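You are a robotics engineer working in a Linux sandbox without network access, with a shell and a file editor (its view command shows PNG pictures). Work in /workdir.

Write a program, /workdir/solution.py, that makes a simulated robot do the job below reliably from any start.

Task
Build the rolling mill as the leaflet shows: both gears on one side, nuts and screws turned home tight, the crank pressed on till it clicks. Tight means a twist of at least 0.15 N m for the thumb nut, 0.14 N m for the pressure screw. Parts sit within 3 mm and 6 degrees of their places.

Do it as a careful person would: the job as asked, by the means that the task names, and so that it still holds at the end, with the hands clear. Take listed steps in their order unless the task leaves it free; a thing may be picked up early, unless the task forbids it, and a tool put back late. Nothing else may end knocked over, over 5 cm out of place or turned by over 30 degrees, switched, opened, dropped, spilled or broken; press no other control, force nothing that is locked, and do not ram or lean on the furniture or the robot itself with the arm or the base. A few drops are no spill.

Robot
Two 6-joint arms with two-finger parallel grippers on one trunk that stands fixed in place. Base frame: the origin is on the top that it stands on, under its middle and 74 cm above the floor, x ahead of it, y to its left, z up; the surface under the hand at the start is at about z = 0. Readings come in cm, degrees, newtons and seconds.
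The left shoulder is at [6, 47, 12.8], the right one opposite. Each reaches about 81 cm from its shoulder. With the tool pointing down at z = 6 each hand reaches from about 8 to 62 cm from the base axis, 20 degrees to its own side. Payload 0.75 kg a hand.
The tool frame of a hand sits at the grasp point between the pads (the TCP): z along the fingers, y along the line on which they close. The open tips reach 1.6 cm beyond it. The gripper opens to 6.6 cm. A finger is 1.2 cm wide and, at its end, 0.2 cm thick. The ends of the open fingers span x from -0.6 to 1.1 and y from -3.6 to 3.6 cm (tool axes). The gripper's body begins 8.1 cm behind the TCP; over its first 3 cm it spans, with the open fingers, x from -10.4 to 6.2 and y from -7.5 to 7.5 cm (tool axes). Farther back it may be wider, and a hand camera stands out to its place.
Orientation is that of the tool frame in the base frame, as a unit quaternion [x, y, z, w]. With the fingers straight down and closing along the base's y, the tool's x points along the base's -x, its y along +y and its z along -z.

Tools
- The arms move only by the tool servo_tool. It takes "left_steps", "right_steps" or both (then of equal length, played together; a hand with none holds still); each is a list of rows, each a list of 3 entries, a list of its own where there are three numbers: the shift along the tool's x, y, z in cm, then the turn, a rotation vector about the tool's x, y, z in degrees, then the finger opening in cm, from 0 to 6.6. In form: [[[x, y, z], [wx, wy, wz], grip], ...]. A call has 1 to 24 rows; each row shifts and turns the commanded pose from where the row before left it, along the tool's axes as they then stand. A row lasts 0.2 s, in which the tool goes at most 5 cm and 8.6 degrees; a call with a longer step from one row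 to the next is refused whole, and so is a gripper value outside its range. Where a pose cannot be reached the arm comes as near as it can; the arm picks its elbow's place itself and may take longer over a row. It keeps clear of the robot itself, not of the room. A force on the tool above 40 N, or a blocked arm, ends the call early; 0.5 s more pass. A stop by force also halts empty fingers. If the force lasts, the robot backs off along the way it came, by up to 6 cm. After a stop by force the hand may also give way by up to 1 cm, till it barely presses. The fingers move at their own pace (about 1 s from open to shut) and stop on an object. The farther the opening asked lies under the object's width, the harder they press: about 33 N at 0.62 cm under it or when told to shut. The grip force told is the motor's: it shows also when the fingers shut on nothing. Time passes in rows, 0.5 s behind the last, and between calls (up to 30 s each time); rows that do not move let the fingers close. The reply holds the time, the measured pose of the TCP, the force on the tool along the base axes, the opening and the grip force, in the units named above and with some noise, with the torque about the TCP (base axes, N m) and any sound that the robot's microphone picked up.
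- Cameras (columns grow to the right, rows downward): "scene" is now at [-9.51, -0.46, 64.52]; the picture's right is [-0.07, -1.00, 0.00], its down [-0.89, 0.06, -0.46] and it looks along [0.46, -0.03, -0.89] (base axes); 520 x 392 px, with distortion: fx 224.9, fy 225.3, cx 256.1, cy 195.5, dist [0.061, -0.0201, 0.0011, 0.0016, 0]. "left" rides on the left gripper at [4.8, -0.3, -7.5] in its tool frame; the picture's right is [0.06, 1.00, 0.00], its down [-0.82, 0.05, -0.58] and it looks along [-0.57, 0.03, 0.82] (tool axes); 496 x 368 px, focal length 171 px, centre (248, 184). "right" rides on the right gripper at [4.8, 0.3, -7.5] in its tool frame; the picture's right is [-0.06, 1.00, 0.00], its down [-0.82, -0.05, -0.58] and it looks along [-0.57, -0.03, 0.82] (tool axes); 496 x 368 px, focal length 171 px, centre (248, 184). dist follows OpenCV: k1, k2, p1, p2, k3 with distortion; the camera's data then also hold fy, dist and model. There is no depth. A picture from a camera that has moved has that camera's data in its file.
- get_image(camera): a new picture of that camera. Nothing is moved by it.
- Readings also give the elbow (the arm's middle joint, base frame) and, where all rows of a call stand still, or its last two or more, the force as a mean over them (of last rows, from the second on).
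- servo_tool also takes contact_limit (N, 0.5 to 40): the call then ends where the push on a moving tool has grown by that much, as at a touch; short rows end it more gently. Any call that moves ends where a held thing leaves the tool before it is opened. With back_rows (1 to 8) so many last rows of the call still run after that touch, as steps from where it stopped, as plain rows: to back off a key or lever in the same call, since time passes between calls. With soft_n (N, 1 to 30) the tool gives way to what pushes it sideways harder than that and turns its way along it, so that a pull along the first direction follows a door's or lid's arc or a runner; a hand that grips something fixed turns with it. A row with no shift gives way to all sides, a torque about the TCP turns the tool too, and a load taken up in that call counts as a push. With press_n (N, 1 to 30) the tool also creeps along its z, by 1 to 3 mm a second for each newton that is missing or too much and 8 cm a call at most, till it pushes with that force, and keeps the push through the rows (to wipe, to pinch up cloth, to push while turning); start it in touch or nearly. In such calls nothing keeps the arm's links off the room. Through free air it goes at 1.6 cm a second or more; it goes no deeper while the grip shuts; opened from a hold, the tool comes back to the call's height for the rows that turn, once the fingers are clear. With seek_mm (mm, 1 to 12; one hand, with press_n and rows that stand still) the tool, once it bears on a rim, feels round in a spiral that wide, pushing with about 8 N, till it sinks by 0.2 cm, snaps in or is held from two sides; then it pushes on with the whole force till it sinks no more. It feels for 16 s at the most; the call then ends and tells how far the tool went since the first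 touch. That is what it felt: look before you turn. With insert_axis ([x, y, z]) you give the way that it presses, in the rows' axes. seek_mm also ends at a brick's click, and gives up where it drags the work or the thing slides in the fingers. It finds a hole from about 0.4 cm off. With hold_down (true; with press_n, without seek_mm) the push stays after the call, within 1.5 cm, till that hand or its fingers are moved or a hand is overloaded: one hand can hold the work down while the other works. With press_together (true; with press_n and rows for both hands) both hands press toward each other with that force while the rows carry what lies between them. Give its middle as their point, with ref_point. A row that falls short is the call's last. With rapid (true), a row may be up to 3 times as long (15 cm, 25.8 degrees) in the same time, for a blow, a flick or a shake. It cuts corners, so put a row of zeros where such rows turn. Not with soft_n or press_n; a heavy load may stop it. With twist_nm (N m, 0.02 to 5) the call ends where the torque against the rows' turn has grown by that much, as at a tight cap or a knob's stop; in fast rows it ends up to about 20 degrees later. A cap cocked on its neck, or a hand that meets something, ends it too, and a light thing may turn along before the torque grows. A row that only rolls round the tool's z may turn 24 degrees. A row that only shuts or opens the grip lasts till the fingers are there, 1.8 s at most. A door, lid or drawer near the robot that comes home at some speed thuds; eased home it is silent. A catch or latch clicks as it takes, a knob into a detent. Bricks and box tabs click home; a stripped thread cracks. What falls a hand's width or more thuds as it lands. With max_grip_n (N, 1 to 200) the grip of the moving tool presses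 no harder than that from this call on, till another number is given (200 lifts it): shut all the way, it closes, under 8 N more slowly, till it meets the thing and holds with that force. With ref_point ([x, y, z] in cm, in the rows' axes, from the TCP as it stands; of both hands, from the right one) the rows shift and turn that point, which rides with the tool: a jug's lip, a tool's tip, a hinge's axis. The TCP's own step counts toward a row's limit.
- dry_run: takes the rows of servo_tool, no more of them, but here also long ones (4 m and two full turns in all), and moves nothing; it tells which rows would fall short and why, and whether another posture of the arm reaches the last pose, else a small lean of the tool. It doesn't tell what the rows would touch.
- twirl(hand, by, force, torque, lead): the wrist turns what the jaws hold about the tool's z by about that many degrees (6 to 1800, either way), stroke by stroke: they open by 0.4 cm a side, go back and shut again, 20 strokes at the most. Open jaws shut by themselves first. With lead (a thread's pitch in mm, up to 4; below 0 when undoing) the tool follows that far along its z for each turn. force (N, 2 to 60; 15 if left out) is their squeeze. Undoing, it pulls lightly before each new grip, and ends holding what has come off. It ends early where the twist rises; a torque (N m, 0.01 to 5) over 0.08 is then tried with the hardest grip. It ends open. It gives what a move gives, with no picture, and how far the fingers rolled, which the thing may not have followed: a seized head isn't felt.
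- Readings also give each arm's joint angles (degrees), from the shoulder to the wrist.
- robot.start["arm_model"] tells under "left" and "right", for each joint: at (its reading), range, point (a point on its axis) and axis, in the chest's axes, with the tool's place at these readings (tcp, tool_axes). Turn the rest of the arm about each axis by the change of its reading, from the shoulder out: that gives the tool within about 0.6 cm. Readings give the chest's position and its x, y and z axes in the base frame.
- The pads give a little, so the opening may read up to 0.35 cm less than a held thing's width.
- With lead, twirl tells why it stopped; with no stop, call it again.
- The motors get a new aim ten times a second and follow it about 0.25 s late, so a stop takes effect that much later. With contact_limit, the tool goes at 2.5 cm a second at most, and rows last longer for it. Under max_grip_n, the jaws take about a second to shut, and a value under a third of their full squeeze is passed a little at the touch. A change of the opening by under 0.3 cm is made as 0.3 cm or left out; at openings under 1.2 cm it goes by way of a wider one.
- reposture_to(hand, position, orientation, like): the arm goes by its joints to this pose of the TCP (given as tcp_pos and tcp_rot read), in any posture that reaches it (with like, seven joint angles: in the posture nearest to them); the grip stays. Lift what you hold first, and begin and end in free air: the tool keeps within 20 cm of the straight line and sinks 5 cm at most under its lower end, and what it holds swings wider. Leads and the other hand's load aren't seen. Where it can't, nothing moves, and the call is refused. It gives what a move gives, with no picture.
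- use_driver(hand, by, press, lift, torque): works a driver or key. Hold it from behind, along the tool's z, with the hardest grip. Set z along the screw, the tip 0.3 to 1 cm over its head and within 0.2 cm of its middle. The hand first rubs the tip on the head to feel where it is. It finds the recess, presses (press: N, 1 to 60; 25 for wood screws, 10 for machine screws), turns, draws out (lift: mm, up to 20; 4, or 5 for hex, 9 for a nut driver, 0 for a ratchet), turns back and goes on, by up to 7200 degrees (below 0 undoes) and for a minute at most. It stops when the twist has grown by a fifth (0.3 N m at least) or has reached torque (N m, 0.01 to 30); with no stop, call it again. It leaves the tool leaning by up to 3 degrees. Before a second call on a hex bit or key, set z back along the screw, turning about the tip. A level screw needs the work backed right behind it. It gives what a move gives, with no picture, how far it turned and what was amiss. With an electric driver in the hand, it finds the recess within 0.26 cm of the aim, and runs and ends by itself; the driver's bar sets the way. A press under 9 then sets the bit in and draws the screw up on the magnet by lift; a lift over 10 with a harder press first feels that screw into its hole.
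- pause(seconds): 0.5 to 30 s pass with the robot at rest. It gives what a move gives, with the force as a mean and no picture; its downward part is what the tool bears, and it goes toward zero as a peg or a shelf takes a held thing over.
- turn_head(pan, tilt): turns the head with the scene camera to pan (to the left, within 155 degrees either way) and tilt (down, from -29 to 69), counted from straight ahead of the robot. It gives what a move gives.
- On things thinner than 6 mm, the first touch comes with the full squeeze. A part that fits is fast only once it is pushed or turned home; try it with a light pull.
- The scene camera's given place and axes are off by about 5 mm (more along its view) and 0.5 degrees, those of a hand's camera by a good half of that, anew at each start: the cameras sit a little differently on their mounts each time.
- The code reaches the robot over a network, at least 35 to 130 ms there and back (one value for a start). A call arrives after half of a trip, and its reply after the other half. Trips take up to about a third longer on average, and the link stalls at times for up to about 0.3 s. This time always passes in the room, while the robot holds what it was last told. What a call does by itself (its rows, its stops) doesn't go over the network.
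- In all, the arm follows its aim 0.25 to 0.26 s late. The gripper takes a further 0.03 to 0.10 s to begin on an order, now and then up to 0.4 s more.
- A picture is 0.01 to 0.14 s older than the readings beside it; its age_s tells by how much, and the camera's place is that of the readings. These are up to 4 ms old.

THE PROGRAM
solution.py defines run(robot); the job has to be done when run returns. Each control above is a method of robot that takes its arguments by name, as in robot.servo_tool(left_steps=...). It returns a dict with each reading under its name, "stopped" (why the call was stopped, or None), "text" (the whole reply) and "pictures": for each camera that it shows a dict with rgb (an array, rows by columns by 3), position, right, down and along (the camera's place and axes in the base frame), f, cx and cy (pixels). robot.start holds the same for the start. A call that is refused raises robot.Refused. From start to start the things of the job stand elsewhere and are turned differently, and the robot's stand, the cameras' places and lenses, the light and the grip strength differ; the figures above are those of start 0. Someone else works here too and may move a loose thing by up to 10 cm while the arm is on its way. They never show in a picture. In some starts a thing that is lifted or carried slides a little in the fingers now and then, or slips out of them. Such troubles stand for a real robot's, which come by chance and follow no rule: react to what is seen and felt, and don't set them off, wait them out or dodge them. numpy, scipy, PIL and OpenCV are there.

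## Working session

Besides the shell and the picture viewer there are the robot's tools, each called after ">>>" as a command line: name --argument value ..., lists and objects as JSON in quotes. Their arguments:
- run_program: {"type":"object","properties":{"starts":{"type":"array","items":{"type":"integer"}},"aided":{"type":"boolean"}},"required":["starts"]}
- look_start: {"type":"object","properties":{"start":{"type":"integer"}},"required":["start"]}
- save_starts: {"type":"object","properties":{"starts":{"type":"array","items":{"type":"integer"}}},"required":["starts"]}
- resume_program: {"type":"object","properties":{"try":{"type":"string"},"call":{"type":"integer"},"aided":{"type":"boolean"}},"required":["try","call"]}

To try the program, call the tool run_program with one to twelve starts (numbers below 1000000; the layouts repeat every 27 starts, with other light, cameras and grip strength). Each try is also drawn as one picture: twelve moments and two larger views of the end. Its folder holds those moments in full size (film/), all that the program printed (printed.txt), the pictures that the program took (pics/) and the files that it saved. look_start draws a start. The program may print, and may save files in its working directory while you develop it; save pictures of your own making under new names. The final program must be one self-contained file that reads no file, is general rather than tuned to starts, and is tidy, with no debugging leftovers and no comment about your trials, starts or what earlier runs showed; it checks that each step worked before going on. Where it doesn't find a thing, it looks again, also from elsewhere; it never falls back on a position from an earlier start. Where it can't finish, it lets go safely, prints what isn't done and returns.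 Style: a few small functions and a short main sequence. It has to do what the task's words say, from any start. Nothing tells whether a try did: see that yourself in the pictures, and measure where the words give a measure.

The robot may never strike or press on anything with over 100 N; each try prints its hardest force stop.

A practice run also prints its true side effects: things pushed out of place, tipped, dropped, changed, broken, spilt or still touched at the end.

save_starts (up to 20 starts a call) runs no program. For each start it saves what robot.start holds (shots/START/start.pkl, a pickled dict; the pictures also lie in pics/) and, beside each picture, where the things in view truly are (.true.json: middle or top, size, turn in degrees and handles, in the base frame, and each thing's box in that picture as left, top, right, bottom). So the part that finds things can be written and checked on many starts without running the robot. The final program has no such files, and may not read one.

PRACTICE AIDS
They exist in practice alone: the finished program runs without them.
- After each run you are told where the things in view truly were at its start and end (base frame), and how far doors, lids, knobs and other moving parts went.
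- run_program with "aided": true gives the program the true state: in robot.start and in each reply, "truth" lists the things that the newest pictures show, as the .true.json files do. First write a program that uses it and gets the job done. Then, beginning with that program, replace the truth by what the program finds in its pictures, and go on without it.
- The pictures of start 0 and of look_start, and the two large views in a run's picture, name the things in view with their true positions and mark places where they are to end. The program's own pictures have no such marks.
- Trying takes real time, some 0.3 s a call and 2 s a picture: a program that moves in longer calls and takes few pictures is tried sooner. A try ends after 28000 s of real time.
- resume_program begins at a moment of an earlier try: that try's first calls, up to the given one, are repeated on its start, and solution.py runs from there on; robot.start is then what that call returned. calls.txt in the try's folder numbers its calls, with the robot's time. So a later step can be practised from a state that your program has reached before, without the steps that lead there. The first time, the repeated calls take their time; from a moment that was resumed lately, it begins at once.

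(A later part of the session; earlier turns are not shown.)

```bash
cd /workdir && cat src/f_plan.py src/g_bench.py
```

```text
# ---------------------------------------------------------------- planning

class Room:
    """Tells how far something is from a set of things."""

    def __init__(self, things):
        self.things, self.bodies = things, [(thing.shape, inv(thing.T), thing.centre) for thing in things]
        self.skin = np.vstack([move(thing.T, thing.shape.skin) for thing in things])

    def distance(self, points, enough=2.):
        for shape, back, centre in self.bodies:
            near = points[((points - centre) ** 2).sum(1) < (shape.radius + enough) ** 2]
            if len(near):
                enough = min(enough, -shape.depth(move(back, near)).max())
        return enough

    def gap(self, shape, T):
        skin = move(inv(T), self.skin)
        skin = skin[((skin > shape.corners.min(0) - 2) & (skin < shape.corners.max(0) + 2)).all(1)]
        return self.distance(move(T, shape.skin), -shape.depth(skin).max(initial=-2))

    def arm_gap(self, arm, q, opening, load=None):
        """For the hand, what it holds and the forearm. An arm that cannot stand so has none."""
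        if not arm.within_reach(q):
            return -9
        tool, shape = arm.tool_at(q, arm.errors), hand(round(opening, 1))
        forearm = self.distance(np.linspace(move(tool, -HAND * Z), arm.elbow(q), 8), 6) - 4
        return min(forearm, arm.gap_to_base(q, shape.skin), self.gap(shape, tool),
                   self.gap(load.shape, tool @ load.T) if load else 2)


PINCHES = {  # where the pads meet a part, the axis along which they close and its width there
    'bearing': [((1.25, 0, 2.85), Y, 2.7), ((0, 0, .55), Y, 2.7), ((0, 0, 1.9), X, 3.11)],
    'block': [((0, 0, 1.95), Y, 2.7), ((0, 0, 1.75), X, 3.11)],
    'drive roller': [((0, .3, 0), X, 3.4)],
    'top roller': [((0, .3, 0), X, 3.4)],
    'bridge': [((0, 0, 1.1), X, 2.72)],
    'nut': [((0, 0, 1.05), Y, 2.2), ((0, 0, 1.65), Y, 2.2), ((0, 0, .55), Y, 2.2)],
    'screw': [((0, 0, 5.4), Y, 3.), ((1.1, 0, 5.4), Z, 1.2), ((0, 0, 3), Y, .8), ((0, 0, 1.2), Y, .8)],
    'crank': [((3.5, 0, 1.485), Z, .71)],
}
TURNING_PINCHES = {  # these serve only to turn a part over
    'bearing': [((0, 1.1, 2.4), X, 3.8)],
    'block': [((0, 0, 1.1), Y, 2.7), ((0, 1.1, 1.6), X, 3.8)],
    'bridge': [((2.7, 4.4, .9), Y, 2.2), ((2.7, 4.4, .5), Y, 2.2)],
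    'crank': [((6, 0, 5), X, 2.34)],
}
Grip = namedtuple('Grip', 'G width cost fitting')  # G: the tool in the part's axes; fitting: good for putting it on
Hold = namedtuple('Hold', 'cost T opening')  # T: the part's pose, of those that are alike
Carry = namedtuple('Carry', 'cost arm grip start end', defaults=[None] * 4)
by_cost = attrgetter('cost')


@lru_cache(None)
def grips(kind):
    """All ways to hold a kind of part. Those in which the hand's camera sees it well cost less."""
    part = Room([Thing(kind, pose())])
    ways = []
    for rank, (point, closing, width) in enumerate(PINCHES[kind] + TURNING_PINCHES.get(kind, [])):
        for lean, flip in product(spins(Y, 10), spins(Z, 180)):
            G = axes(point, np.roll(closing, 1), closing) @ lean @ flip @ pose(-PAD)
            in_view = move(inv(G), Z if kind == 'crank' else SHAPES[kind].centre)[0].clip(-1, 1)
            eye = move(G, CAMERA)
            shank_hidden = kind == 'screw' and SHAPES[kind].hides(eye, [[0, 0, 2.8] + .4 * unit(eye * (1 - Z))])[0]
            fitting = rank < len(PINCHES[kind]) and (kind != 'crank' or in_view > 0)  # the crank's hub has to show
            ways.append(Grip(G, width, .7 * rank + .2 * (1 - in_view) + 1.5 * shank_hidden, fitting))
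    return [grip for grip in ways if part.gap(hand(round(grip.width + .3, 1)), grip.G) > 0]


class Site:
    """Where a part lies or goes, `out` being its way out of there, and how it can be held there.

    The hand needs one of the `spares` in opening, the `least` gap to other things and room to draw `back`.
    All costs are weighed by `care`."""

    def __init__(self, kind, T, out, room, spares=(1.4,), least=.05, back=5.5, care=1, alike=None):
        self.kind, self.T, self.out, self.room = kind, T, out, room
        self.spares, self.least, self.back, self.care = spares, least, back, care
        self.poses, self.holds = T @ np.array(alike or LOOKS[kind].alike), {}
        G, costs = np.array([grip.G for grip in grips(kind)]), np.array([grip.cost for grip in grips(kind)])
        lean = np.degrees(np.arccos(np.clip(-G[:, :3, 2] @ self.poses[:, 2, :3].T, -1, 1)))
        slope = G[:, :3, 1] @ self.poses[:, 2, :3].T
        costs = (lean / 35) ** 2 + 8 * slope ** 2 + costs[:, None]
        self.costs = np.where((lean < 66) & (costs < 9), care * costs, np.inf)

    def clearance(self, arm, tool, opening):
        """The narrowest gap on the hand's way to this pose and on the way out."""
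        gap, way_in = 2, [tool @ shift(z=-self.back * k) for k in (0, 1, .3, .6)]
        for T in way_in + [pose(self.out * k / 3) @ tool for k in (1, 2, 3)]:
            q = arm.joints_for(T)
            gap = min(gap, self.room.arm_gap(arm, q, opening)) if arm.within_reach(q, SLACK) else -9
            if gap < self.least:
                break
        return gap

    def reachable(self, arm, k):
        """The holds with grip number k that the arm can reach. Joints near their limits add to the cost."""
        usable = self.costs[k] < np.inf
        for T, cost in zip(self.poses[usable], self.costs[k][usable]):
            q = arm.joints_for(pose(self.out) @ T @ grips(self.kind)[k].G)
            if arm.within_reach(q, SLACK):
                strain = 3 * np.exp((SLACK - np.minimum(q - LOWEST, HIGHEST - q)) / .12).sum() + (q[5] / 6) ** 2
                yield Hold(cost + self.care * strain, T, 0)

    def hold(self, arm, k):
        """The best way for this arm to hold the part here with grip number k."""
        if (arm, k) not in self.holds:
            grip, best = grips(self.kind)[k], Hold(np.inf, None, 0)
            for way, (n, spare) in product(sorted(self.reachable(arm, k), key=by_cost), enumerate(self.spares)):
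                if way.cost + .3 * n < best.cost - .1:
                    gap = self.clearance(arm, way.T @ grip.G, grip.width + spare)
                    cost = way.cost + .3 * n + 5 * max(.35 - gap, 0) + 25 * max(.05 - gap, 0)
                    if gap >= self.least and cost < best.cost:
                        best = Hold(cost, way.T, grip.width + spare)
            self.holds[arm, k] = best
        return self.holds[arm, k]


def plan_carry(arms, first, second, limit):
    """The best arm and grip that fit both sites, if any cost less than the limit."""
    best, ahead = Carry(limit), second.costs.min(1)
    bounds = first.costs.min(1) + ahead
    for k, arm in product(np.argsort(bounds), arms):
        if bounds[k] < best.cost and first.hold(arm, k).cost + ahead[k] < best.cost:
            cost = first.hold(arm, k).cost + second.hold(arm, k).cost
            if cost < best.cost:
                best = Carry(cost, arm, grips(first.kind)[k], first.hold(arm, k), second.hold(arm, k))
    return best


def free_places(shape, turns, room, near):
    """Poses for a shape on the bare table: near a point and with room about them first, each in the next few turns."""
    clutter, turns = Room([thing for thing in room.things if thing.kind != 'table']), cycle(turns)
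    spots = [(clutter.distance(p + box([0], [0], [.2, 6, 12]), 5), p) for p in lattice((18, 36, 0), 2) + [28, 0, 0]]
    spots = [p for free, p in sorted(spots, key=lambda s: norm(s[1] - near) - 3 * s[0]) if free > 2.5]
    for spot in spots:
        for R in islice(turns, 3):
            T = pose(spot - np.r_[move(R, shape.centre)[:2], move(R, shape.corners)[:, 2].min()]) @ R
            if clutter.gap(shape, T) > 1.2:
                yield T


def resting_places(kind, room, near):
    """Poses in which a part stays when it is let go, the upright ones first."""
    for up in [up for up in LOOKS[kind].ups if up[2] >= 0 and not (kind == 'screw' and up[2])]:
        turns = [turn(z=k * 137.5) @ raised(up) for k in range(34)]
        yield from islice(free_places(SHAPES[kind], turns, room, near), 90)


def prospect(arms, site, goal):
    """The cost of holding a part at a site so that it could at least be turned as its goal needs."""
    ahead = goal.costs.min(1)
    return min(site.hold(arm, k).cost + ahead[k] for arm in arms for k in np.argsort(site.costs.min(1) + ahead)[:6])


def plan_stopover(arms, source, goal, limit):
    """The best carry to a place on the table from where the part can go on to its goal, or at least lies better."""
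    best, patience = Carry(limit), np.inf
    for T in resting_places(source.kind, source.room, goal.T[:3, 3]):
        site, patience = Site(source.kind, T, 3 * Z, source.room), patience - 1
        there = plan_carry(arms, source, site, best.cost - goal.costs.min())
        if there.arm:
            onward = plan_carry(arms, goal, site, min(best.cost - there.cost, 20))
            if onward.arm:
                best, patience = there._replace(cost=there.cost + onward.cost), min(patience, 20)
            elif there.cost + 20 < best.cost:
                best = min(best, there._replace(cost=there.cost + 20 + prospect(arms, site, goal)), key=by_cost)
        if patience == 0:
            break
    return best


def over_the_top(first, last, clear):
    """The poses between two others on the lowest clear way that goes up, across and down, or None."""
    for z in np.arange(min(first[2, 3], last[2, 3]), 36, 3):
        top = [shift(z=z - T[2, 3]) @ T for T in (first, last) if z > T[2, 3] + 1]
        if clear(first, *top, last):
            return top
    return None


def side_step(arm, ways, clear):
    """Adds a way that goes a random step farther than one of these, mostly up and toward the shoulder."""
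    for way in [ways[k] for k in RNG.integers(len(ways), size=30)]:
        drift = 2 * Z + 3 * unit(arm.shoulder - way[-1][:3, 3])
        via = pose(RNG.normal(drift, 3)) @ way[-1] @ turn(*RNG.normal(0, 8, 3))
        if clear(way[-1], via):
            ways.append(way + [via])
            return


def plan_way(arm, room, goal, opening, load):
    """Tool poses that lead the arm to the goal clear of everything. Near its ends the way may be as tight as they."""
    start = arm.tool_at(arm.goal, arm.errors)
    gaps = [room.arm_gap(arm, q, opening, load) for q in (arm.joints_for(start, arm.goal), arm.joints_for(goal))]

    def clear(first, *poses):
        for q in RNG.permutation(arm.path(arm.joints_for(first), poses, 1.2)):
            distances = norm(arm.tool_at(q, arm.errors)[:3, 3] - [start[:3, 3], goal[:3, 3]])
            if room.arm_gap(arm, q, opening, load) < min(margin, *np.maximum(gaps, -1) - .15 + distances / 8):
                return False
        return True

    for margin in (1.3, .8, .4) if gaps[1] > -.3 else ():
        there, back = [[start]], [[goal]]
        for _ in range(12):
            top = over_the_top(there[-1][-1], back[-1][-1], clear)
            if top is not None:
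                return there[-1][1:] + top + back[-1][::-1]
            side_step(arm, there, clear)
            side_step(arm, back, clear)
    raise Trouble(f'the {arm.side} arm has no clear way')


# ---------------------------------------------------------------- the bench

Step = namedtuple('Step', 'kind place out rest')  # in the frame's axes; a part is let go `rest` along its way out
STEPS = [
    Step('bearing', shift(0, -4.4, 7), 8.6 * Z, .5), Step('bearing', shift(0, 4.4, 7), 8.6 * Z, .5),
    Step('drive roller', shift(0, 0, 8.7), 3.3 * Z, .2),
    Step('bearing', shift(0, -4.4, 10.4), 5.2 * Z, .1), Step('bearing', shift(0, 4.4, 10.4), 5.2 * Z, .1),
    Step('top roller', shift(0, 0, 12.1), 3.3 * Z, .2),
    Step('block', shift(0, -4.4, 12.8), 1.8 * Z, .2), Step('block', shift(0, 4.4, 12.8), 1.8 * Z, .2),
    Step('bridge', shift(0, 0, 15.6), 2.2 * Z, 0),
    Step('nut', shift(2.6, -4.4, 17), .8 * Z, .5), Step('nut', shift(-2.6, 4.4, 17), .8 * Z, .5),
    Step('screw', shift(0, -4.4, 15), 2.4 * Z, .7), Step('screw', shift(0, 4.4, 15), 2.4 * Z, .7),
    Step('crank', shift(0, -6.2, 8.65) @ turn(x=90) @ turn(z=-90), -1.5 * Y, .1),
]
# Hand poses for looking: round a point (x, y, heading) and round the frame (x, y, z, heading, lean).
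SURVEY_VIEWS = [(9, 6, 0), (9, -6, 0), (0, -6, 0), (0, 6, 0), (-9, 2, 0), (-10, -6, 0), (-7, -6, 90), (-5, 4, 70),
                (0, 0, -170), (5, 5, -90), (5, -6, -90)]
FRAME_VIEWS = [(4.5, 22, 17, 100, 0), (0, 17, 13, 90, 10), (0, 14, 22, 60, 10), (0, 4.4, 22.5, 0, 0),
               (0, 4.4, 22, 90, 0), (0, 4.4, 22, 160, 0)]


class Bench:
    """The arms and what is known of the table: the big things, the loose parts and the steps that are done."""

    def __init__(self, robot):
        self.robot, self.loose, self.done, self.last_seen = robot, [], [], {}
        self.arms = [Arm(robot, side, self.last_seen) for side in ('left', 'right')]
        self.fixtures = {kind: Thing(kind, pose()) for kind in ('table', 'robot')}

    @property
    def frame(self):
        return self.fixtures['frame']

    def built(self):
        return [Thing(step.kind, self.frame.T @ step.place) for step in self.done]

    def things(self):
        return [*self.fixtures.values(), *self.built(), *self.loose]

    def room(self, arm=None, without=None):
        hands = [Thing('hand', other.tool, shape=hand(round(other.opening, 1))) for other in self.arms
                 if arm and other is not arm]
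        return Room([thing for thing in self.things() if thing is not without] + hands)

    def arm_near(self, point):
        return min(self.arms, key=lambda arm: norm(arm.shoulder - point))

    # Getting about.

    def travel(self, arm, goal):
        for _ in range(3):
            way = plan_way(arm, self.room(arm), goal, max(arm.opening, arm.grip), arm.load)
            if all(arm.go(T, step=2 if arm.load else 3) for T in way):
                return
        raise Trouble(f'something stops the {arm.side} arm')

    def park(self, arm):
        place = down(27, arm.sign * 32, 24, -arm.sign * 40)
        if norm(arm.tool[:3, 3] - place[:3, 3]) > 4:
            self.travel(arm, place)

    def take_turn(self, arm):
        """Gets the other arm out of this one's way."""
        for other in self.arms:
            if other is not arm and abs(other.tool[1, 3]) < 30:
                self.park(other)

    def views(self, arm, poses):
        """Pictures from those of the tool poses that the arm can get to."""
        self.take_turn(arm)
        for T in poses:
            if self.room(arm).arm_gap(arm, arm.joints_for(T), arm.grip) > 1:
                self.travel(arm, T)
                yield arm.look()

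    # Looking.

    def overview(self):
        """Finds the big things with the scene camera, whose place the robot's own base plates tell."""
        picture = Picture(self.robot.get_image(camera='scene')['pictures']['scene'])
        base = fit([picture], SHAPES['robot'], pose(), (.5, .5, .5, .008, .008, .008), (5, 4, 3, 2, 1.5, 1, 1),
                   pivot=pose())
        picture.T = inv(base.T) @ picture.T
        picture.read_colours(picture.wood_tone())
        for kind in FIXTURES:
            old = self.fixtures.get(kind)
            still = score([picture], old.shape, fit([picture], old.shape, old.T, STILL)) if old else 0
            if not old or still < old.score - .15:
                seen = find_fixture(kind, picture)
                if seen.score > max(still + .05, .15):
                    self.fixtures[kind] = seen
                elif not old:
                    self.robot.turn_head(pan=RNG.uniform(-15, 15), tilt=RNG.uniform(55, 68))
                    raise Trouble(f'the {kind} is not to be seen')

    def frame_views(self, arm):
        return [self.frame.T @ down(x, arm.sign * y, z, -arm.sign * heading, lean)
                for x, y, z, heading, lean in FRAME_VIEWS]

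    def calibrate(self, arm):
        """Learns where the hand truly is from pictures of the frame."""
        arm.find_mount()
        frame = self.frame
        for picture in self.views(arm, self.frame_views(arm)):
            seen = refind(frame, [picture], [3 / (1 + len(arm.sightings))] * 3)
            if seen.match > .45:
                arm.calibrate(picture.q, frame.T @ inv(seen.T) @ picture.T, frame.centre)
        if len(arm.sightings) < 3:
            raise Trouble(f'the {arm.side} hand does not find the frame')

    def parts(self, kind):
        return [thing for thing in self.loose if thing.kind == kind]

    def missing(self, kind):
        """How many parts of a kind are still needed and not found."""
        return [step.kind for step in STEPS[len(self.done):]].count(kind) - len(self.parts(kind))

    def survey(self, points):
        """Looks round these points, forgets the parts that are gone and finds those that are missing."""
        pictures = []
        for point in points:
            arm = self.arm_near(point)
            arm.grip = OPEN
            for x, y, heading in SURVEY_VIEWS:
                poses = [down(point[0] + x, point[1] - arm.sign * y, z, -arm.sign * heading) for z in (12, 17, 25)]
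                pictures += islice(self.views(arm, poses), 1)
        self.loose = [thing for thing in self.loose if not is_gone(thing, pictures)]
        for kind in LOOKS:
            if 'roller' in kind and self.missing('drive roller') and self.missing('top roller'):
                self.loose += name_rollers(find('top roller', 2, pictures, self.things()), pictures)
            elif self.missing(kind):
                self.loose += find(kind, self.missing(kind), pictures, self.things())

    def search(self, kind):
        """Gives the loose parts of a kind. If none is known, looks farther and farther from where one was last."""
        boards = [thing.centre for name, thing in self.fixtures.items() if 'board' in name]
        elsewhere = [np.array([x, y, 0]) for x in (31, 12) for y in (-26, -8, 8, 26)]
        last = self.last_seen.get(kind, self.fixtures['fittings board'].centre)
        for k, point in enumerate([last] + sorted(boards + elsewhere, key=lambda p: norm(p - last))):
            if not self.parts(kind):
                self.survey([point])
            if not self.parts(kind) and k == 0:
                pictures = [picture for arm in self.arms for picture in self.views(arm, self.frame_views(arm))]
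                self.loose += find_astray(kind, self.frame.T @ STEPS[len(self.done)].place, pictures, self.things())
        if not self.parts(kind):
            raise Trouble(f'no {kind} is to be seen')
        return self.parts(kind)

    def close_views(self, arm, thing):
        """Pictures of a part from up to three sides."""
        x, y, z = thing.centre + Z * (5.5 + thing.shape.radius)
        poses = [down(x, y, z + up, -arm.sign * heading, lean) @ shift(x=back)
                 for up, lean, back in ((-1, 0, 4), (0, 0, 0), (2, 25, 0), (2, -25, 4), (6, 25, 0), (12, 25, 0))
                 for heading in (0, 90, -90, 170, 45, -45, 135, -135)]
        arm.grip, self.last_seen[thing.kind] = OPEN, thing.centre
        return list(islice(self.views(arm, poses), 3))

    def examine(self, arm, thing):
        """Measures a loose part anew from close by. Gives the pictures."""
        pictures = self.close_views(arm, thing)
        seen = identify(thing.kind, pictures, move(thing.T, LOOKS[thing.kind].mark), thing.T)
        if seen.score < .25:
            self.loose.remove(thing)
            raise Trouble(f'the {thing.kind} is not where it was')
        thing.T, thing.score = seen.T, seen.score
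        return pictures
```

```bash
cd /workdir && cat src/h_skills.py src/i_fasten.py
```

```text
# ---------------------------------------------------------------- handling parts

# Where to aim beside a place, one after the other, while a part does not go in.
SEARCH = [(0, 0), (0, 0), (.11, 0), (-.11, 0), (0, .08), (0, -.08), (.22, 0), (-.22, 0), (.35, 0), (-.35, 0)]


def close_in(arm, tool):
    """Brings the open fingers to a pose and shuts them. Gives their opening."""
    for back, step in ((3, 1.5), (1.5, 1), (0, .7)):
        arm.go(tool @ shift(z=-back), step=step)
    arm.set_grip(0, max_grip_n=200)
    return arm.opening


def pick(bench, carry, thing, pictures):
    """Takes a loose part, after a last look at it from just before the fingers."""
    arm, grip, alike = carry.arm, carry.grip, inv(thing.T) @ carry.start.T
    if pictures[0].side != arm.side:
        pictures = bench.close_views(arm, thing)
        thing.T = fit(pictures, thing.shape, thing.T, (.4, .4, .3, 1e-4, 1e-4, .02), WIDE).T
    arm.grip = min(carry.start.opening, OPEN)
    bench.travel(arm, thing.T @ alike @ grip.G @ shift(z=-5))
    picture = arm.look()
    thing.T = fit([picture] * 3 + pictures, thing.shape, thing.T, (.2, .2, .1, 1e-4, 1e-4, .02), NARROW).T
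    bench.loose.remove(thing)
    if contrast([picture], thing.shape, thing.T) < .1:
        raise Trouble(f'the {thing.kind} is not where it was')
    tool = thing.T @ alike @ grip.G
    close_in(arm, tool)
    arm.load, arm.width = Thing(thing.kind, squared(inv(arm.tool) @ thing.T @ alike, grip)), grip.width
    if not arm.holds(grip.width):
        let_go(arm, carry.start.opening)
        raise Trouble(f'the fingers miss the {thing.kind}')
    arm.go(shift(z=1.5) @ tool, step=.6, learn=0)
    arm.go(shift(z=4) @ tool, step=1)
    measure_load(arm, arm.look())


def squared(G, grip):
    """The pose G of a part in the hand, after the pads have centred and squared it."""
    d = untwist(pose(-PAD) @ G @ grip.G @ pose(PAD)) * [1, 0, 1, 0, 1, 0]
    return pose(PAD) @ twist(d) @ pose(-PAD) @ inv(grip.G)


def measure_load(arm, picture):
    """Finds how the part lies in the fingers and tells whether it shows so. It has slid only on clear evidence."""
    load, pads = arm.load, picture.tool @ pose(PAD)
    T = picture.tool @ load.T
    sway = {'screw': .03, 'crank': .01}.get(load.kind, 1e-4)
    same = fit([picture], load.shape, T, (.1, .1, .05, sway, sway, sway), NARROW, pivot=pads)
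    slides = [*RNG.normal(0, (.3, .4, 7), (24, 3)), *RNG.normal(0, (.3, .4, 30), (24 * (same.match < .4), 3))]
    slides = [pads @ shift(x, 0, z) @ turn(y=a) @ inv(pads) @ T for x, z, a in slides]
    slid = [fit([picture], load.shape, S, (.4, .1, .4, sway, .1, sway), WIDE, pivot=pads) for S in slides]
    best = max([same] + slid,
               key=lambda f: f.match + f.evidence + contrast([picture], load.shape, f.T) + .25 * (f is same))
    load.T = inv(picture.tool) @ best.T
    return best.match + best.evidence > .5


def let_go(arm, opening, back=5):
    tool = arm.tool
    arm.set_grip(opening)
    arm.load = None
    arm.go(tool @ shift(z=-2), step=.7, learn=0)
    arm.go(tool @ shift(z=-back), step=1.5)


def put_down(bench, arm, T):
    """Sets the held part on the table in the pose T."""
    bench.travel(arm, shift(z=3) @ T @ inv(arm.load.T))
    measure_load(arm, arm.look())
    thing, tool = Thing(arm.load.kind, T), T @ inv(arm.load.T)
    arm.go(shift(z=1.2) @ tool, step=1)
    arm.go(shift(z=-.2) @ tool, step=.4, learn=0)
    bench.loose.append(thing)
    let_go(arm, arm.width + 1.4)
    return thing


def set_aside(bench, arm):
    """Lowers what the hand holds onto a free spot of the table, tilted as it is, but each time elsewhere."""
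    room, load = bench.room(arm), arm.load
    turns = [turn(z=yaw) @ pose(R=(arm.tool @ load.T)[:3, :3]) for yaw in RNG.permutation([0, 45, -45, 90, -90])]
    for T in free_places(load.shape, turns, room, [29, RNG.uniform(5, 25) * arm.sign, 0]):
        tool = shift(z=.3) @ T @ inv(load.T)
        if Site(load.kind, T, 3 * Z, room).clearance(arm, tool, arm.opening + 1.4) > .1:
            bench.travel(arm, shift(z=4) @ tool)
            arm.go(tool, step=.6, learn=0, contact_limit=20)
            bench.loose.append(Thing(load.kind, T))
            return let_go(arm, arm.opening + 1.4)
    raise Trouble(f'there is no room for the {load.kind}')


def source_site(bench, part):
    return Site(part.kind, part.T, 3 * Z, bench.room(without=part), spares=(1.4, .7), least=-.15)


def clear_out(bench, part):
    """Takes a part that offers no proper grip in any way that the fingers fit round it, and lays it in the open."""
    site, corners, ways = source_site(bench, part), move(part.T, part.shape.corners), []
    middle = np.r_[part.centre[:2], corners[:, 2].min() + 1.2]
    for arm, heading, lean in product(bench.arms, range(0, 360, 10), range(-60, 61, 10)):
        across = (corners - middle) @ down(0, 0, 0, heading)[:3, 1]
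        tool = down(*middle, heading, lean) @ shift(y=(across.min() + across.max()) / 2) @ pose(-PAD)
        opening = min(np.ptp(across) + .8, OPEN)
        gap = min(site.clearance(arm, tool, opening), Room([part]).gap(hand(round(opening, 1)), tool), .35)
        ways.append((gap - (lean / 100) ** 2 - opening / 10, gap, arm, tool, opening))
    _, gap, arm, tool, opening = max(ways, key=lambda way: way[0])
    if gap < site.least:
        raise Trouble(f'no hand can get at the {part.kind}')
    bench.take_turn(arm)
    arm.grip = opening
    bench.travel(arm, tool @ shift(z=-5))
    bench.loose.remove(part)
    arm.width = close_in(arm, tool) + .1
    if arm.width < .5:
        raise Trouble(f'the fingers miss the {part.kind}')
    arm.load = Thing(part.kind, inv(tool) @ part.T)
    arm.go(shift(z=4) @ tool, step=.7, learn=0)
    set_aside(bench, arm)


def goal_site(bench, step):
    """The site in the frame where a step's part is let go."""
    way = bench.frame.T[:3, :3] @ unit(step.out)
    needs = dict(spares=[0], back=2, alike=spins(Z, 5)) if step.kind == 'crank' else dict(spares=[.8])
    site = Site(step.kind, pose(way * step.rest) @ bench.frame.T @ step.place, way * (norm(step.out) - step.rest + 2),
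                bench.room(), care=4 if step.kind == 'nut' else 2, **needs)
    site.costs[[not grip.fitting for grip in grips(step.kind)]] = np.inf
    return site


def fetch(bench, step):
    """Gets a part into a hand that can take it to its place, if need be by way of stopovers. Gives the last carry."""
    goal, parts = goal_site(bench, step), []
    for _ in range(6):
        parts = parts or bench.search(step.kind)
        carries = {part: plan_carry(bench.arms, source_site(bench, part), goal, 4) for part in parts}
        part = min(parts, key=lambda p: (carries[p].cost, norm(p.centre - goal.T[:3, 3]) - 20 * p.T[2, 2]))
        pictures = bench.examine(carries[part].arm or bench.arm_near(part.centre), part)
        source = source_site(bench, part)
        direct = plan_carry(bench.arms, source, goal, 60)
        stopover = plan_stopover(bench.arms, source, goal, direct.cost - 1.5) if direct.cost > 3 else Carry(0)
        if stopover.arm:
            pick(bench, stopover, part, pictures)
            parts = [put_down(bench, stopover.arm, stopover.end.T)]
        elif direct.arm:
            pick(bench, direct, part, pictures)
            return direct
        else:
            clear_out(bench, part)
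            parts = []
    raise Trouble(f'no hand can bring the {step.kind} to its place')


def sight(bench, arm, step, picture):
    """Measures how the part lies in the fingers. Gives the picture and where the frame stands as this hand sees it."""
    frame = Thing('bridged frame' if step.kind in ('nut', 'screw', 'crank') else 'frame', bench.frame.T)
    others = bench.built()
    if arm.load:
        if not measure_load(arm, picture):
            raise Trouble(f'the {step.kind} has slid in the fingers')
        others.append(Thing(arm.load.kind, picture.tool @ arm.load.T))
    top = frame.T @ shift(z=15)
    same = fit([picture], frame.shape, frame.T, (.15, .15, .05, .003, .003, .01), others=others, pivot=top)
    moved = refind(frame, [picture], (1, 1, 0), spread=LEVEL, others=others)
    if moved.match > max(same.match + .2, .55) and moved.evidence > same.evidence:
        bench.frame.T, same = moved.T, moved
    if same.match < .4:
        raise Trouble('the frame is not where it was')
    return picture, same.T


class Guide:
    """Leads a held part along its way into the frame. Heights count from its place along that way."""

    def __init__(self, bench, step, carry):
        self.bench, self.step, self.arm, self.grip = bench, step, carry.arm, carry.grip
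        self.out, self.entry, self.frame, self.aside = unit(step.out), norm(step.out), bench.frame.T, np.zeros(3)
        self.place = step.place @ inv(goal_site(bench, step).T) @ carry.end.T

    def tool(self, height, spin=0):
        return self.frame @ pose(self.out * height + self.aside) @ self.place @ turn(z=-spin) @ inv(self.arm.load.T)

    def height(self):
        return ((inv(self.frame) @ self.arm.tool @ self.arm.load.T)[:3, 3] - self.place[:3, 3]) @ self.out

    def aim(self, aside):
        """Measures the part and the frame anew, and brings the part just over its opening."""
        self.aside = aside
        self.arm.go(self.tool(self.entry + 1), step=1)
        _, self.frame = sight(self.bench, self.arm, self.step, self.arm.look())
        if np.degrees(norm(untwist(self.grip.G @ self.arm.load.T)[3:])) > 6:
            raise Trouble(f'the {self.step.kind} has turned in the fingers')
        self.arm.aim_at(self.tool(self.entry + .25), -self.frame[:3, :3] @ self.out)

    def enters(self):
        """Tells whether a light push takes the part in. A nut gets a short turn, and a light pull tries its thread."""
        for depth in (.15, .8):
            self.arm.go(self.tool(self.entry - depth), step=.4, learn=0)
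        if self.height() < self.entry - .35:
            return True
        spin = 20 if self.step.kind == 'nut' else 0
        if spin:
            self.arm.go(self.tool(self.entry - .8, spin), step=1, learn=0)
        self.arm.go(self.tool(self.entry + .9, spin), step=1, learn=0)
        return spin > 0 and (self.arm.push(Z) > 10 or self.height() < self.entry)

    def lower(self):
        for height in np.arange(self.step.rest - .1, self.entry - .8, 2)[::-1]:
            self.arm.go(self.tool(height), step=.7, learn=0, contact_limit=20)
            if self.height() > height + .8:
                self.arm.go(self.tool(self.entry + 1), step=1, learn=0)
                raise Trouble(f'the {self.step.kind} sticks')


def insert(bench, step, carry):
    """Brings the held part into its place, aiming anew where it lands on a rim. Gives the tool's pose at home."""
    arm, guide, room = carry.arm, Guide(bench, step, carry), bench.room()
    above = [guide.tool(guide.entry + h) for h in range(2, 7)]
    bench.travel(arm, max(above, key=lambda T: min(1, room.arm_gap(arm, arm.joints_for(T), arm.width, arm.load))))
    surest = guide.place[:3, 0] if step.kind == 'crank' else (guide.place @ inv(arm.load.T))[:3, 1]
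    for aside in SEARCH:
        guide.aim(axes((0, 0, 0), step.out, surest)[:3, :2] @ aside)
        if guide.enters():
            guide.lower()
            return guide.tool(0)
    raise Trouble(f'the {step.kind} does not go in')


# ---------------------------------------------------------------- checking and fastening

def seat(bench, step, sights):
    """How far out of its place a part stands in these sights, and how clearly it shows."""
    frame, shape, out = bench.frame, SHAPES[step.kind], unit(step.out)
    for picture, seen in sights:
        picture.T = frame.T @ inv(seen) @ picture.T
    pictures, along = [picture for picture, _ in sights], frame.T @ axes(step.place[:3, 3], out, X)
    guesses = [frame.T @ pose(out * h) @ step.place for h in np.arange(0, norm(step.out), .4)]
    T, _ = best_pose(pictures, shape, guesses, np.zeros((1, 3)), len(guesses), spread=(.05, .05, .3, 1e-4, 1e-4, 1e-4),
                     others=[frame] + bench.built()[:-1], pivot=along)
    return (inv(along) @ T)[2, 3], contrast(pictures, shape, T)


def inspect(bench, step):
    """Looks at a place from the side and from above. Tells whether the part is in it."""
    arm = bench.arm_near((bench.frame.T @ step.place)[:3, 3])
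    arm.grip = OPEN
    sights = [sight(bench, arm, step, picture) for picture in bench.views(arm, bench.frame_views(arm)[1:4])]
    if not sights:
        raise Trouble(f'the {arm.side} hand cannot get a look at the {step.kind}')
    height, clearness = seat(bench, step, sights)
    return clearness > .25 and height < step.rest + .35


KNOBS = {'nut': (2.2, 2.35), 'screw': (3., 6.5)}  # the knob's width and the tool's height over the part's place
TIGHT = .25  # N m: the twist that is asked for, plus the wrist's own friction, which shows in the reading


def regrip(bench, arm, step, roll, offset=(0, 0, 0)):
    """Opens, rolls the wrist back and shuts on the knob. Gives the part's height."""
    width, up = KNOBS[step.kind]
    arm.set_grip(width + 1.6)
    arm.roll(roll - np.degrees(arm.goal[5]))
    picture, frame = sight(bench, arm, step, arm.look())
    tool = axes(move(frame @ step.place, up * Z), -Z, arm.tool[:3, 1]) @ pose(offset)
    if norm(arm.offset(tool) * [1, 1, .6]) > .15:
        arm.aim_at(tool, -Z, .07)
    arm.set_grip(0, max_grip_n=200)
    if not arm.holds(width):
        raise Trouble(f'the {step.kind} is not between the fingers')
    return seat(bench, step, [(picture, frame)])[0]


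def snug(bench, arm, step):
    """A short stroke with the knob deep in the pads. Gives the highest twist."""
    across = bench.frame.T @ down(*step.place[:3, 3], heading=12)
    regrip(bench, arm, step, np.degrees(arm.joints_for(across)[5]), (-PAD[0], 0, .35))
    slack, highest = arm.twist(), 0
    for _ in range(14):
        if highest < TIGHT + .1:
            arm.roll(2.5)
            highest = max(highest, arm.twist() - slack)
    return highest


def screw_home(bench, step):
    """Turns a nut or screw down, stroke by stroke, and pulls it tight."""
    (width, up), place = KNOBS[step.kind], (bench.frame.T @ step.place)[:3, 3]
    arm = bench.arm_near(place)
    arm.grip = width + 1.6
    bench.take_turn(arm)
    bench.travel(arm, down(*place + (up + 3) * Z, -arm.sign * 60))
    for _ in range(12):
        height = regrip(bench, arm, step, -165)
        if not arm.roll(330, 14, twist_nm=.15) and height < .35:
            break
    else:
        raise Trouble(f'the {step.kind} does not come home')
    twists = [snug(bench, arm, step)]
    while len(twists) < 3 and max(twists) < TIGHT + .05:
        twists.append(snug(bench, arm, step))
    let_go(arm, width + 1.6)
    if max(twists) < TIGHT:
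        raise Trouble(f'the {step.kind} is not tight')


def set_fingertips(bench, arm, point, way):
    """Brings the shut fingertips up to a point, leaning so as to push along `way`. Gives that pose."""
    poses = [axes(point - .45 * way, slope * way - Z, side * np.cross(way, Z)) @ pose(-TIP)
             for slope in (.7, 1, .5) for side in (1, -1)]
    room = bench.room(arm)
    tool = max(poses, key=lambda T: min(1.5, room.arm_gap(arm, arm.joints_for(pose(-2 * way) @ T), 0)))
    arm.grip = 0
    bench.travel(arm, pose(-3 * way) @ tool)
    arm.go(pose(-1.5 * way) @ tool, step=.7)
    arm.go(pose(-.6 * way) @ tool, step=.4)
    return tool


def press_home(bench, holder, home):
    """One hand presses the crank on while the other backs the shaft's far end. Tells whether it clicks."""
    backer, way = next(arm for arm in bench.arms if arm is not holder), bench.frame.T[:3, 1]
    ways = {backer: -way, holder: way}
    tools = {backer: set_fingertips(bench, backer, move(bench.frame.T, (0, 7.3, 8.65)), -way), holder: home}
    leads = {backer: .6 * way, holder: 0 * way}  # how far each hand's command lies beyond its pose
    shaft, rocking = bench.frame.T @ shift(z=8.65), cycle([3, 6, 9, 6, 3, 0])
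    for _ in range(80):
        arm = backer if backer.offset(tools[backer]) @ way > 0 else holder
        push = arm.push(ways[arm])
        if arm is holder and push > 24:
            tools[holder] = shaft @ turn(y=next(rocking)) @ inv(shaft) @ home
        astray = np.cross(way, np.cross(arm.offset(tools[arm]), way))
        leads[arm] += .15 * (push < 34) * ways[arm] - np.clip(.5 * astray, -.15, .15)
        stopped = not arm.go(pose(leads[arm]) @ tools[arm], learn=0)
        for each in bench.arms:
            each.note(arm.reply)
        if holder.clicked or stopped:
            break
    for share, back in ((.5, 0), (0, .4)):
        for arm in (holder, backer):
            arm.go(pose(share * leads[arm] - back * ways[arm]) @ tools[arm], step=.7, learn=0)
    for arm in [backer] if holder.clicked else bench.arms:
        arm.go(pose(-3 * ways[arm]) @ tools[arm], step=.7, learn=0)
    return holder.clicked
```

```bash
cd /workdir && cat src/y_main.py src/z_run.py src/dev.py build.sh exp/h.py exp/full.py sub.py ed.py mon.sh
```

```text
# ---------------------------------------------------------------- the job

def clear_hands(bench):
    """Lays down whatever the hands hold and takes them out of the way."""
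    for arm in bench.arms:
        if arm.load:
            set_aside(bench, arm)
        elif arm.grip < arm.opening - .3:
            let_go(arm, arm.opening + 1.2)
    for arm in sorted(bench.arms, key=lambda arm: -arm.tool[2, 3]):
        bench.park(arm)


def prepare(bench, again):
    """Finds the big things, learns where the hands truly are and finds the parts."""
    clear_hands(bench)
    bench.overview()
    for arm in bench.arms:
        bench.calibrate(arm)
    bench.survey([thing.centre for kind, thing in bench.fixtures.items() if 'board' in kind])


def assemble(bench, again, number):
    """Puts a step's part in its place, unless it already sits there, and checks it."""
    step, before, after = STEPS[number], STEPS[:number], STEPS[:number + 1]
    bench.done = after
    if not (again and inspect(bench, step)):
        bench.done = before
        carry = fetch(bench, step)
        insert(bench, step, carry)
        let_go(carry.arm, carry.arm.width + .8)
        bench.done = after
        if not inspect(bench, step):
            raise Trouble(f'the {step.kind} is not in its place')
    if step.kind in KNOBS:
        screw_home(bench, step)


def fit_crank(bench, again, number):
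    """A loose crank slides off its shaft, so it stays in the hand till it has clicked."""
    if len(bench.done) == number:
        carry = fetch(bench, STEPS[number])
        carry.arm.clicked = False
        if not press_home(bench, carry.arm, insert(bench, STEPS[number], carry)):
            raise Trouble('the crank does not click')
        bench.done = STEPS[:number + 1]
        let_go(carry.arm, carry.arm.width + .8, back=2)


def persist(bench, action, *details):
    """Tries something several times. In between, the hands are cleared and the table is looked over anew."""
    for attempt in range(8):
        try:
            if attempt:
                clear_hands(bench)
                bench.overview()
            return action(bench, attempt > 0, *details)
        except (Trouble, bench.robot.Refused) as trouble:
            print('Hitch:', trouble)
    raise Trouble('too many hitches')


def withdraw(bench):
    """Leaves the hands empty and clear of the work."""
    for _ in range(4):
        try:
            return clear_hands(bench)
        except (Trouble, bench.robot.Refused) as trouble:
            print('Hitch:', trouble)
    print('Not done: the hands are not parked')


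def run(robot):
    bench, to_do = Bench(robot), [step.kind for step in STEPS]
    try:
        persist(bench, prepare)
        for number, step in enumerate(STEPS):
            persist(bench, fit_crank if step.kind == 'crank' else assemble, number)
            to_do.pop(0)
        print('The mill is built.')
    except Trouble:
        print('Not done:', ', '.join(to_do))
    finally:
        withdraw(bench)

# ================================================================ development helpers
import pickle, time, os
np.set_printoptions(suppress=True, linewidth=200, precision=2)
def angle(a, b): return np.degrees(np.arccos(np.clip(unit(a) @ unit(b), -1, 1)))
def show(T):
    d=untwist(T); return np.r_[d[:3],np.degrees(d[3:])].round(2)
def draw(pic,items=(),scale=3,crop=None,gamma=0.7,others=()):
    im=(255*(pic.rgb[:,:,::-1]/255.)**gamma).astype(np.uint8); im=cv2.resize(im,None,fx=scale,fy=scale,interpolation=cv2.INTER_CUBIC); U=[]
    for i,(shape,T) in enumerate(items):
        shape=SHAPES[shape] if isinstance(shape,str) else shape
        _,uv,n,rim=pic.outline(shape,T,others); U.append(uv)
        for u in uv: cv2.circle(im,tuple(np.round(((u+.5)*scale-.5)*16).astype(int)),10,[(0,0,255),(0,255,0),(255,0,255),(255,255,0)][i%4],-1,cv2.LINE_AA,4)
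    if crop is True:
        U=U[0]; lo,hi=(U.min(0),U.max(0)) if len(U) else (np.zeros(2),np.ones(2)*50)
        crop=np.r_[lo-20,hi+20].clip(0)
    if crop is not None:
        c=(np.array(crop)*scale).astype(int); im=im[c[1]:c[3],c[0]:c[2]]
    return cv2.rotate(im,cv2.ROTATE_180) if not pic.dist.any() else im
def tile(ims,out,cols=4,size=400,tall=None):
    R=[]; tall=tall or size
    for im in ims:
        s=min(size/im.shape[1],tall/im.shape[0]); x=cv2.resize(im,None,fx=s,fy=s,interpolation=cv2.INTER_AREA)[:tall,:size]; t=np.zeros((tall,size,3),np.uint8); t[:x.shape[0],:x.shape[1]]=x; R.append(t)
    while len(R)%cols: R.append(np.zeros((tall,size,3),np.uint8))
    cv2.imwrite(out,np.vstack([np.hstack(R[i:i+cols]) for i in range(0,len(R),cols)]))
def save_arms(name,*arms,**extra):
    pickle.dump(([{k:v for k,v in a.__dict__.items() if k not in('robot','reply')} for a in arms],extra),open(name,'wb'))
def load_arms(name,robot):
    states,extra=pickle.load(open(name,'rb')); arms=[]
    for s in states:
        a=Arm.__new__(Arm); a.__dict__.update(s); a.robot=robot; arms.append(a)
    return arms,extra
class Counter:
    def __init__(s,robot): s.r=robot; s.n=0; s.start=robot.start; s.Refused=robot.Refused; s.truth=robot.start.get('truth')
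    def __getattr__(s,name):
        f=getattr(s.r,name)
        def g(**k):
            s.n+=1; r=f(**k)
            if r.get('truth'): s.truth=r['truth']
            return r
        return g
def said(r):
    return ' | '.join(l for l in r['text'].split('\n') if not l.startswith(('left_','right_','chest','head pan','t:')) and 'joints allow' not in l)[:600]
F0=shift(17.5,2,0)
def save_bench(name,b,**extra):
    th=lambda t:t and (t.kind,t.T,t.score)
    arms=[{k:(th(v) if k=='load' else v) for k,v in a.__dict__.items() if k not in('robot','reply')} for a in b.arms]
    rest={k:v for k,v in b.__dict__.items() if k not in('robot','arms','fixtures','loose','done')}
    pickle.dump(dict(arms=arms,fixtures=[th(t) for t in b.fixtures.values()],loose=[th(t) for t in b.loose],done=len(b.done),rest=rest,extra=extra),open(name,'wb'))
def load_bench(name,robot=None):
    s=pickle.load(open(name,'rb')); b=Bench.__new__(Bench); b.robot=robot; b.arms=[]
    for d in s['arms']:
        a=Arm.__new__(Arm); a.clicked=False; a.__dict__.update(d); a.robot=robot; a.load=a.load and Thing(*a.load); b.arms.append(a)
        if robot: a.note(robot.start)
    b.fixtures={t[0]:Thing(*t) for t in s['fixtures']}; b.loose=[Thing(*t) for t in s['loose']]; b.done=STEPS[:s['done']]; b.__dict__.update(s['rest']); b.extra=s['extra']
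    b.__dict__.setdefault('last_seen',{})
    for a in b.arms: a.last_seen=b.last_seen
    return b
#!/bin/bash
# build.sh exp.py : development build; without argument: the final program
cd /workdir
if [ -z "$1" ]; then cat src/[a-z]_*.py > solution.py; else cat src/[a-y]_*.py src/dev.py "$@" > solution.py; fi
cat src/[a-y]_*.py src/dev.py > lib.py
python3 -c "import ast;ast.parse(open('solution.py').read())"
# ---- harness: logging wrappers
LOG=[]; STATE={}
def now(): return f"[{STATE['robot'].n} t{STATE['robot'].t:.0f} cpu{time.process_time():.0f}]"
class Spy(Counter):
    t=0
    def __getattr__(s,name):
        f=getattr(s.r,name)
        def g(**k):
            s.n+=1; r=f(**k); s.t=r.get('t',s.t)
            if r.get('truth'): s.truth=r['truth']
            x=said(r) if name!='get_image' else ''
            if r.get('stopped') or any(w in x for w in('sound','heard','short','click','thud','crack','snap')): print('   !',now(),name,r.get('stopped'),x[:330])
            return r
        return g
def wrap(owner,name,before=None,after=None):
    f=owner[name] if isinstance(owner,dict) else getattr(owner,name)
    def g(*a,**k):
        if before: before(*a,**k)
        try: r=f(*a,**k)
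        except Trouble as e: print('   TROUBLE in',name,now(),e); raise
        if after: after(r,*a,**k)
        return r
    if isinstance(owner,dict): owner[name]=g
    else: setattr(owner,name,g)
G_=globals()
NAMES={'bearing':'bronze bearing','block':'pressure block','bridge':'mill bridge','nut':'thumb nut','screw':'pressure screw','crank':'mill crank','frame':'mill frame'}
def true_near(c,kind):
    L=STATE['robot'].truth or []; L=L['things'] if isinstance(L,dict) else L
    return min((t for t in L if t['name']==NAMES.get(kind,kind)),key=lambda t:norm(t['centre']-c),default=None)
def lean_(T): return angle(T[:3,2],-Z)
def note(items,tag): LOG[-1].setdefault('items',[]).extend([(k,np.array(T)) for k,T in items]); LOG[-1]['tag']=tag
def logpic(p,a):
    LOG.append(dict(n=STATE['robot'].n,side=a.side,jpg=cv2.imencode('.jpg',p.rgb,[1,97,cv2.IMWRITE_JPEG_SAMPLING_FACTOR,cv2.IMWRITE_JPEG_SAMPLING_FACTOR_444])[1],T=p.T,tool=p.tool,q=p.q,f=p.f,c=p.c,opening=a.opening,wood=a.wood,mount=a.mount,tag='',truth=STATE['robot'].truth,step=len(STATE['bench'].done) if 'bench' in STATE else -1))
wrap(Arm,'look',after=logpic)
wrap(Arm,'aim_at',after=lambda r,a,T,*x:print('   aimed',now(),a.offset(T)))
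wrap(Bench,'overview',after=lambda r,b:print('overview',now(),*[f'{k} {show(t.T)[[0,1,5]]} {t.score:.2f}' for k,t in b.fixtures.items() if k in FIXTURES]))
wrap(Bench,'calibrate',after=lambda r,b,a:print('calibrated',now(),a.side,len(a.sightings),np.degrees(a.errors[:6]).round(1),a.errors[6:9]))
wrap(Bench,'survey',after=lambda r,b,p:print('survey',now(),*[f'{t.kind[:3]}{t.centre.round(1)}{t.score:.2f}' for t in b.loose]))
def _ex(r,b,a,t): print('  examined',now(),a.side,t.kind,t.centre,'up',t.T[2,:3],round(t.score,2),len(r)); note([(t.kind,t.T)],'examine')
wrap(Bench,'examine',after=_ex)
def _pk(b,c,t,p): print('  pick',now(),c.arm.side,t.kind,'lean %.0f>%.0f cost %.1f'%(lean_(c.start.T@c.grip.G),lean_(c.end.T@c.grip.G),c.cost),'to',c.end.T[:3,3])
wrap(G_,'pick',before=_pk,after=lambda r,b,c,t,p:print('   picked',now(),c.arm.opening,'vs plan',show(c.grip.G@c.arm.load.T)))
def _ml0(a,p): STATE['G']=a.load.T.copy()
def _ml1(r,a,p):
    d=show(inv(STATE['G'])@a.load.T); note([(a.load.kind,p.tool@a.load.T)],'load')
    T=p.tool@a.load.T; t=true_near(move(T,a.load.shape.centre),a.load.kind)
    print('   load',now(),'moved',d,'est',move(T,a.load.shape.centre),'tilt %.1f'%angle(T[:3,2],Z),*(['TRUE',t['centre'],t['tilt'],t['yaw']] if t else []))
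wrap(G_,'measure_load',_ml0,_ml1)
def _sg(r,b,a,st,p):
    r=r[1]; STATE['F']=r; STATE['step']=st; note([('bridged frame' if st.kind in ('nut','screw','crank') else 'frame',r)],'sight')
    if a.load or r is b.frame.T: print('   sight',now(),'top',show(inv(F0@shift(z=15))@r@shift(z=15)),*(['FRAME MOVED',show(b.frame.T)] if r is b.frame.T else []))
wrap(G_,'sight',after=_sg)
wrap(G_,'let_go',before=lambda a,*x,**k:print('   let go',now(),a.load and show(inv(STATE.get('F',F0))@a.tool@a.load.T),a.reply[a.side+'_force']))
def _ho(r,b,st,S):
    T=STATE['best']; t=true_near(move(T,SHAPES[st.kind].centre),st.kind); note([(st.kind,T)],'seat')
    print('   seat',now(),st.kind,len(S),'h%.2f c%.2f'%r,t and (t['centre'],t['yaw'],t['tilt']))
wrap(G_,'best_pose',after=lambda r,*a,**k:STATE.update(best=r[0]))
wrap(G_,'seat',after=_ho)
wrap(G_,'snug',after=lambda r,b,a,st:print('   snug',now(),round(r,3),a.reply[a.side+'_grip_force']))
wrap(G_,'clear_out',before=lambda b,p:print('  clear out',now(),p.kind,p.centre))
wrap(G_,'close_in',after=lambda r,a,T:print('   closed',now(),r,'lean %.0f'%lean_(T),'off',a.offset(T)))
wrap(G_,'set_aside',before=lambda b,a:print('  set aside',now(),a.side))
VERDICT=[]
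def judge(r,b,st):
    fr=true_near(F0[:3,3],'frame'); F=shift(*fr['centre'][:2])@turn(z=(fr['yaw']+180)%180-90) if fr else F0
    c=move(F@st.place,SHAPES[st.kind].centre); t=true_near(c,st.kind); d=norm(t['centre']-c) if t else 99
    ok=d<(1.6 if st.kind=='crank' else 1. if st.kind in KNOBS else .5); print('   JUDGE %.2f'%d,r,'' if ok==r else 'WRONG')
    if ok!=r: VERDICT.append('(WRONG)')
wrap(G_,'inspect',after=judge)
_go=Arm.go
def go_(a,*p,**k):
    r=_go(a,*p,**k)
    if STATE.get('press') and k.get('learn')==0: 
        t=None
        if a.load and STATE.get('watch'): a.look(); t=true_near(a.tool[:3,3],'crank')
        print('     press',now(),a.side,show(inv(STATE['bench'].frame.T)@a.tool@a.load.T) if a.load else move(inv(STATE['bench'].frame.T)@a.tool,TIP),a.reply[a.side+'_force'],a.opening,*([t['centre'],t['yaw'],t['tilt']] if t else []))
    elif STATE.get('inserting') and k.get('learn')==0 and a.load:
        F=inv(STATE['F']@pose(STATE['step'].place[:3,3])); print('     push',now(),(F@p[-1]@a.load.T)[:3,3],(F@a.tool@a.load.T)[:3,3],a.reply[a.side+'_force'])
    return r
Arm.go=go_
wrap(G_,'insert',before=lambda *a:STATE.update(inserting=1),after=lambda *a:STATE.update(inserting=0))
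wrap(G_,'fetch',before=lambda *a:STATE.update(inserting=0))
wrap(G_,'set_fingertips',after=lambda r,b,a,*x:STATE.update(press=1))
def _as(r,b,again,k):
    st=STEPS[k]; STATE['press']=0
    f=true_near(F0[:3,3],'frame'); F=shift(*f['centre'][:2])@turn(z=(f['yaw']+180)%180-90) if f else F0
    c=move(F@st.place,SHAPES[st.kind].centre); t=true_near(c,st.kind); d=norm(t['centre']-c) if t else 99
    if k==13 and t: d=np.hypot(np.hypot(*(t['centre']-move(F,(0,0,8.65)))[::2])-3,t['centre'][1]-c[1]+.1)
    VERDICT.append(f"{st.kind[:2]}{'' if d<.35 else '!%.1f'%d}"); print('   TRUE',t and t['centre'],'off %.2f'%d,'frame',f and (f['centre'],f['yaw'],f['tilt'])); checkpoint(b)
    if d>.6 and STATE.get('strict',True): raise SystemExit
wrap(G_,'assemble',after=_as)
def _fc(r,b,again,k): b.robot.pause(seconds=3); b.arms[1].look(); _as(r,b,again,13)
wrap(G_,'fit_crank',after=_fc)
wrap(G_,'prepare',after=lambda r,b,a:checkpoint(b))
def _ch(b):
    if STATE['robot'].n>3: checkpoint(b,'trouble'); VERDICT.append('(h)'); STATE['inserting']=STATE['press']=0
    if VERDICT[-4:]==['(h)']*4: raise SystemExit
wrap(G_,'clear_hands',before=_ch)
def full(robot,resume=None,first=None,upto=14):
    import traceback,resource
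    b=start(robot,resume); b.__dict__.setdefault('last_seen',{})
    try:
        if not resume: persist(b,prepare)
        for k in range(len(b.done) if first is None else first,upto): persist(b,assemble if k<13 else fit_crank,k)
        for a in b.arms: b.park(a)
    except SystemExit: pass
    except Trouble as e: print('RESULT gave up',e)
    except Exception: traceback.print_exc(file=sys.stdout); checkpoint(b,'crash')
    finish(); print('RESULT',now(),*VERDICT,resource.getrusage(0).ru_maxrss//1024,'MB')
import sys,builtins
_out=open('log.txt','w')
def print(*a,**k):
    k.pop('flush',0); k.pop('file',0); builtins.print(*a,**k,file=_out,flush=True)
    if a and str(a[0]).startswith(('RESULT','Hitch')): builtins.print(*a,**k)
def start(robot,resume=None):
    robot=STATE['robot']=Spy(robot)
    if resume:
        b=load_bench('/workdir/runs/'+resume,robot); robot.n=b.extra['n']
    else: b=Bench(robot)
    STATE['bench']=b; return b
def checkpoint(b,name=None):
    n=STATE['robot'].n; save_bench(f'c{n}.pkl',b,n=n); print('== checkpoint',name or len(b.done),now(),flush=True)
def finish(): pickle.dump(LOG,open('log.pkl','wb'))
def run(robot): full(robot)
def sub(f,a,b):
    f='/workdir/'+f; s=open(f).read(); assert s.count(a)==1,(f,a,s.count(a)); open(f,'w').write(s.replace(a,b))
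from sub import sub
sub('src/h_skills.py','''        for height in (self.entry - .8, self.entry + .9):
            self.arm.go(self.tool(height, 20 * (self.step.kind == 'nut')), step=1, learn=0)
        return self.arm.push(Z) > 10 or self.height() < self.entry
''','''        spin = 20 if self.step.kind == 'nut' else 0
        if spin:
            self.arm.go(self.tool(self.entry - .8, spin), step=1, learn=0)
        self.arm.go(self.tool(self.entry + .9, spin), step=1, learn=0)
        return spin > 0 and (self.arm.push(Z) > 10 or self.height() < self.entry)
''')
while true; do echo $(date +%T) $(free -m | sed -n 2p) $(ps aux | grep -c "[p]ython") $(uptime | sed 's/.*load/load/'); sleep 30; done
```

```bash
cd /workdir && ls runs/053_start115 runs/053_start115/pics | head -30; ls runs/053_start115/pics | wc -l; head -20 runs/053_start115/calls.txt | cut -c1-200; grep -c . runs/053_start115/calls.txt; df -h . | tail -1
```

```text
runs/053_start115:
calls.txt
film
film.png
pics
printed.txt
solution.py

runs/053_start115/pics:
000_left.json
000_left.png
000_right.json
000_right.png
000_scene.json
000_scene.png
003_scene.json
003_scene.png
004_left.json
004_left.png
007_left.json
007_left.png
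009_left.json
009_left.png
012_left.json
012_left.png
015_left.json
015_left.png
017_left.json
017_left.png
020_left.json
2030
1 1.9 s servo_tool
2 3.7 s servo_tool
3 3.8 s get_image
4 18.0 s get_image
5 21.4 s servo_tool
6 21.5 s get_image
7 23.0 s servo_tool
8 23.1 s get_image
9 25.3 s servo_tool
10 25.4 s get_image
11 28.5 s servo_tool
12 28.6 s get_image
13 32.6 s servo_tool
14 32.6 s get_image
15 36.0 s servo_tool
16 36.1 s get_image
17 36.5 s get_image
18 42.0 s servo_tool
19 43.4 s servo_tool
20 46.8 s servo_tool
2848
/dev/vda        252G  8.2G   73G  11% /
```

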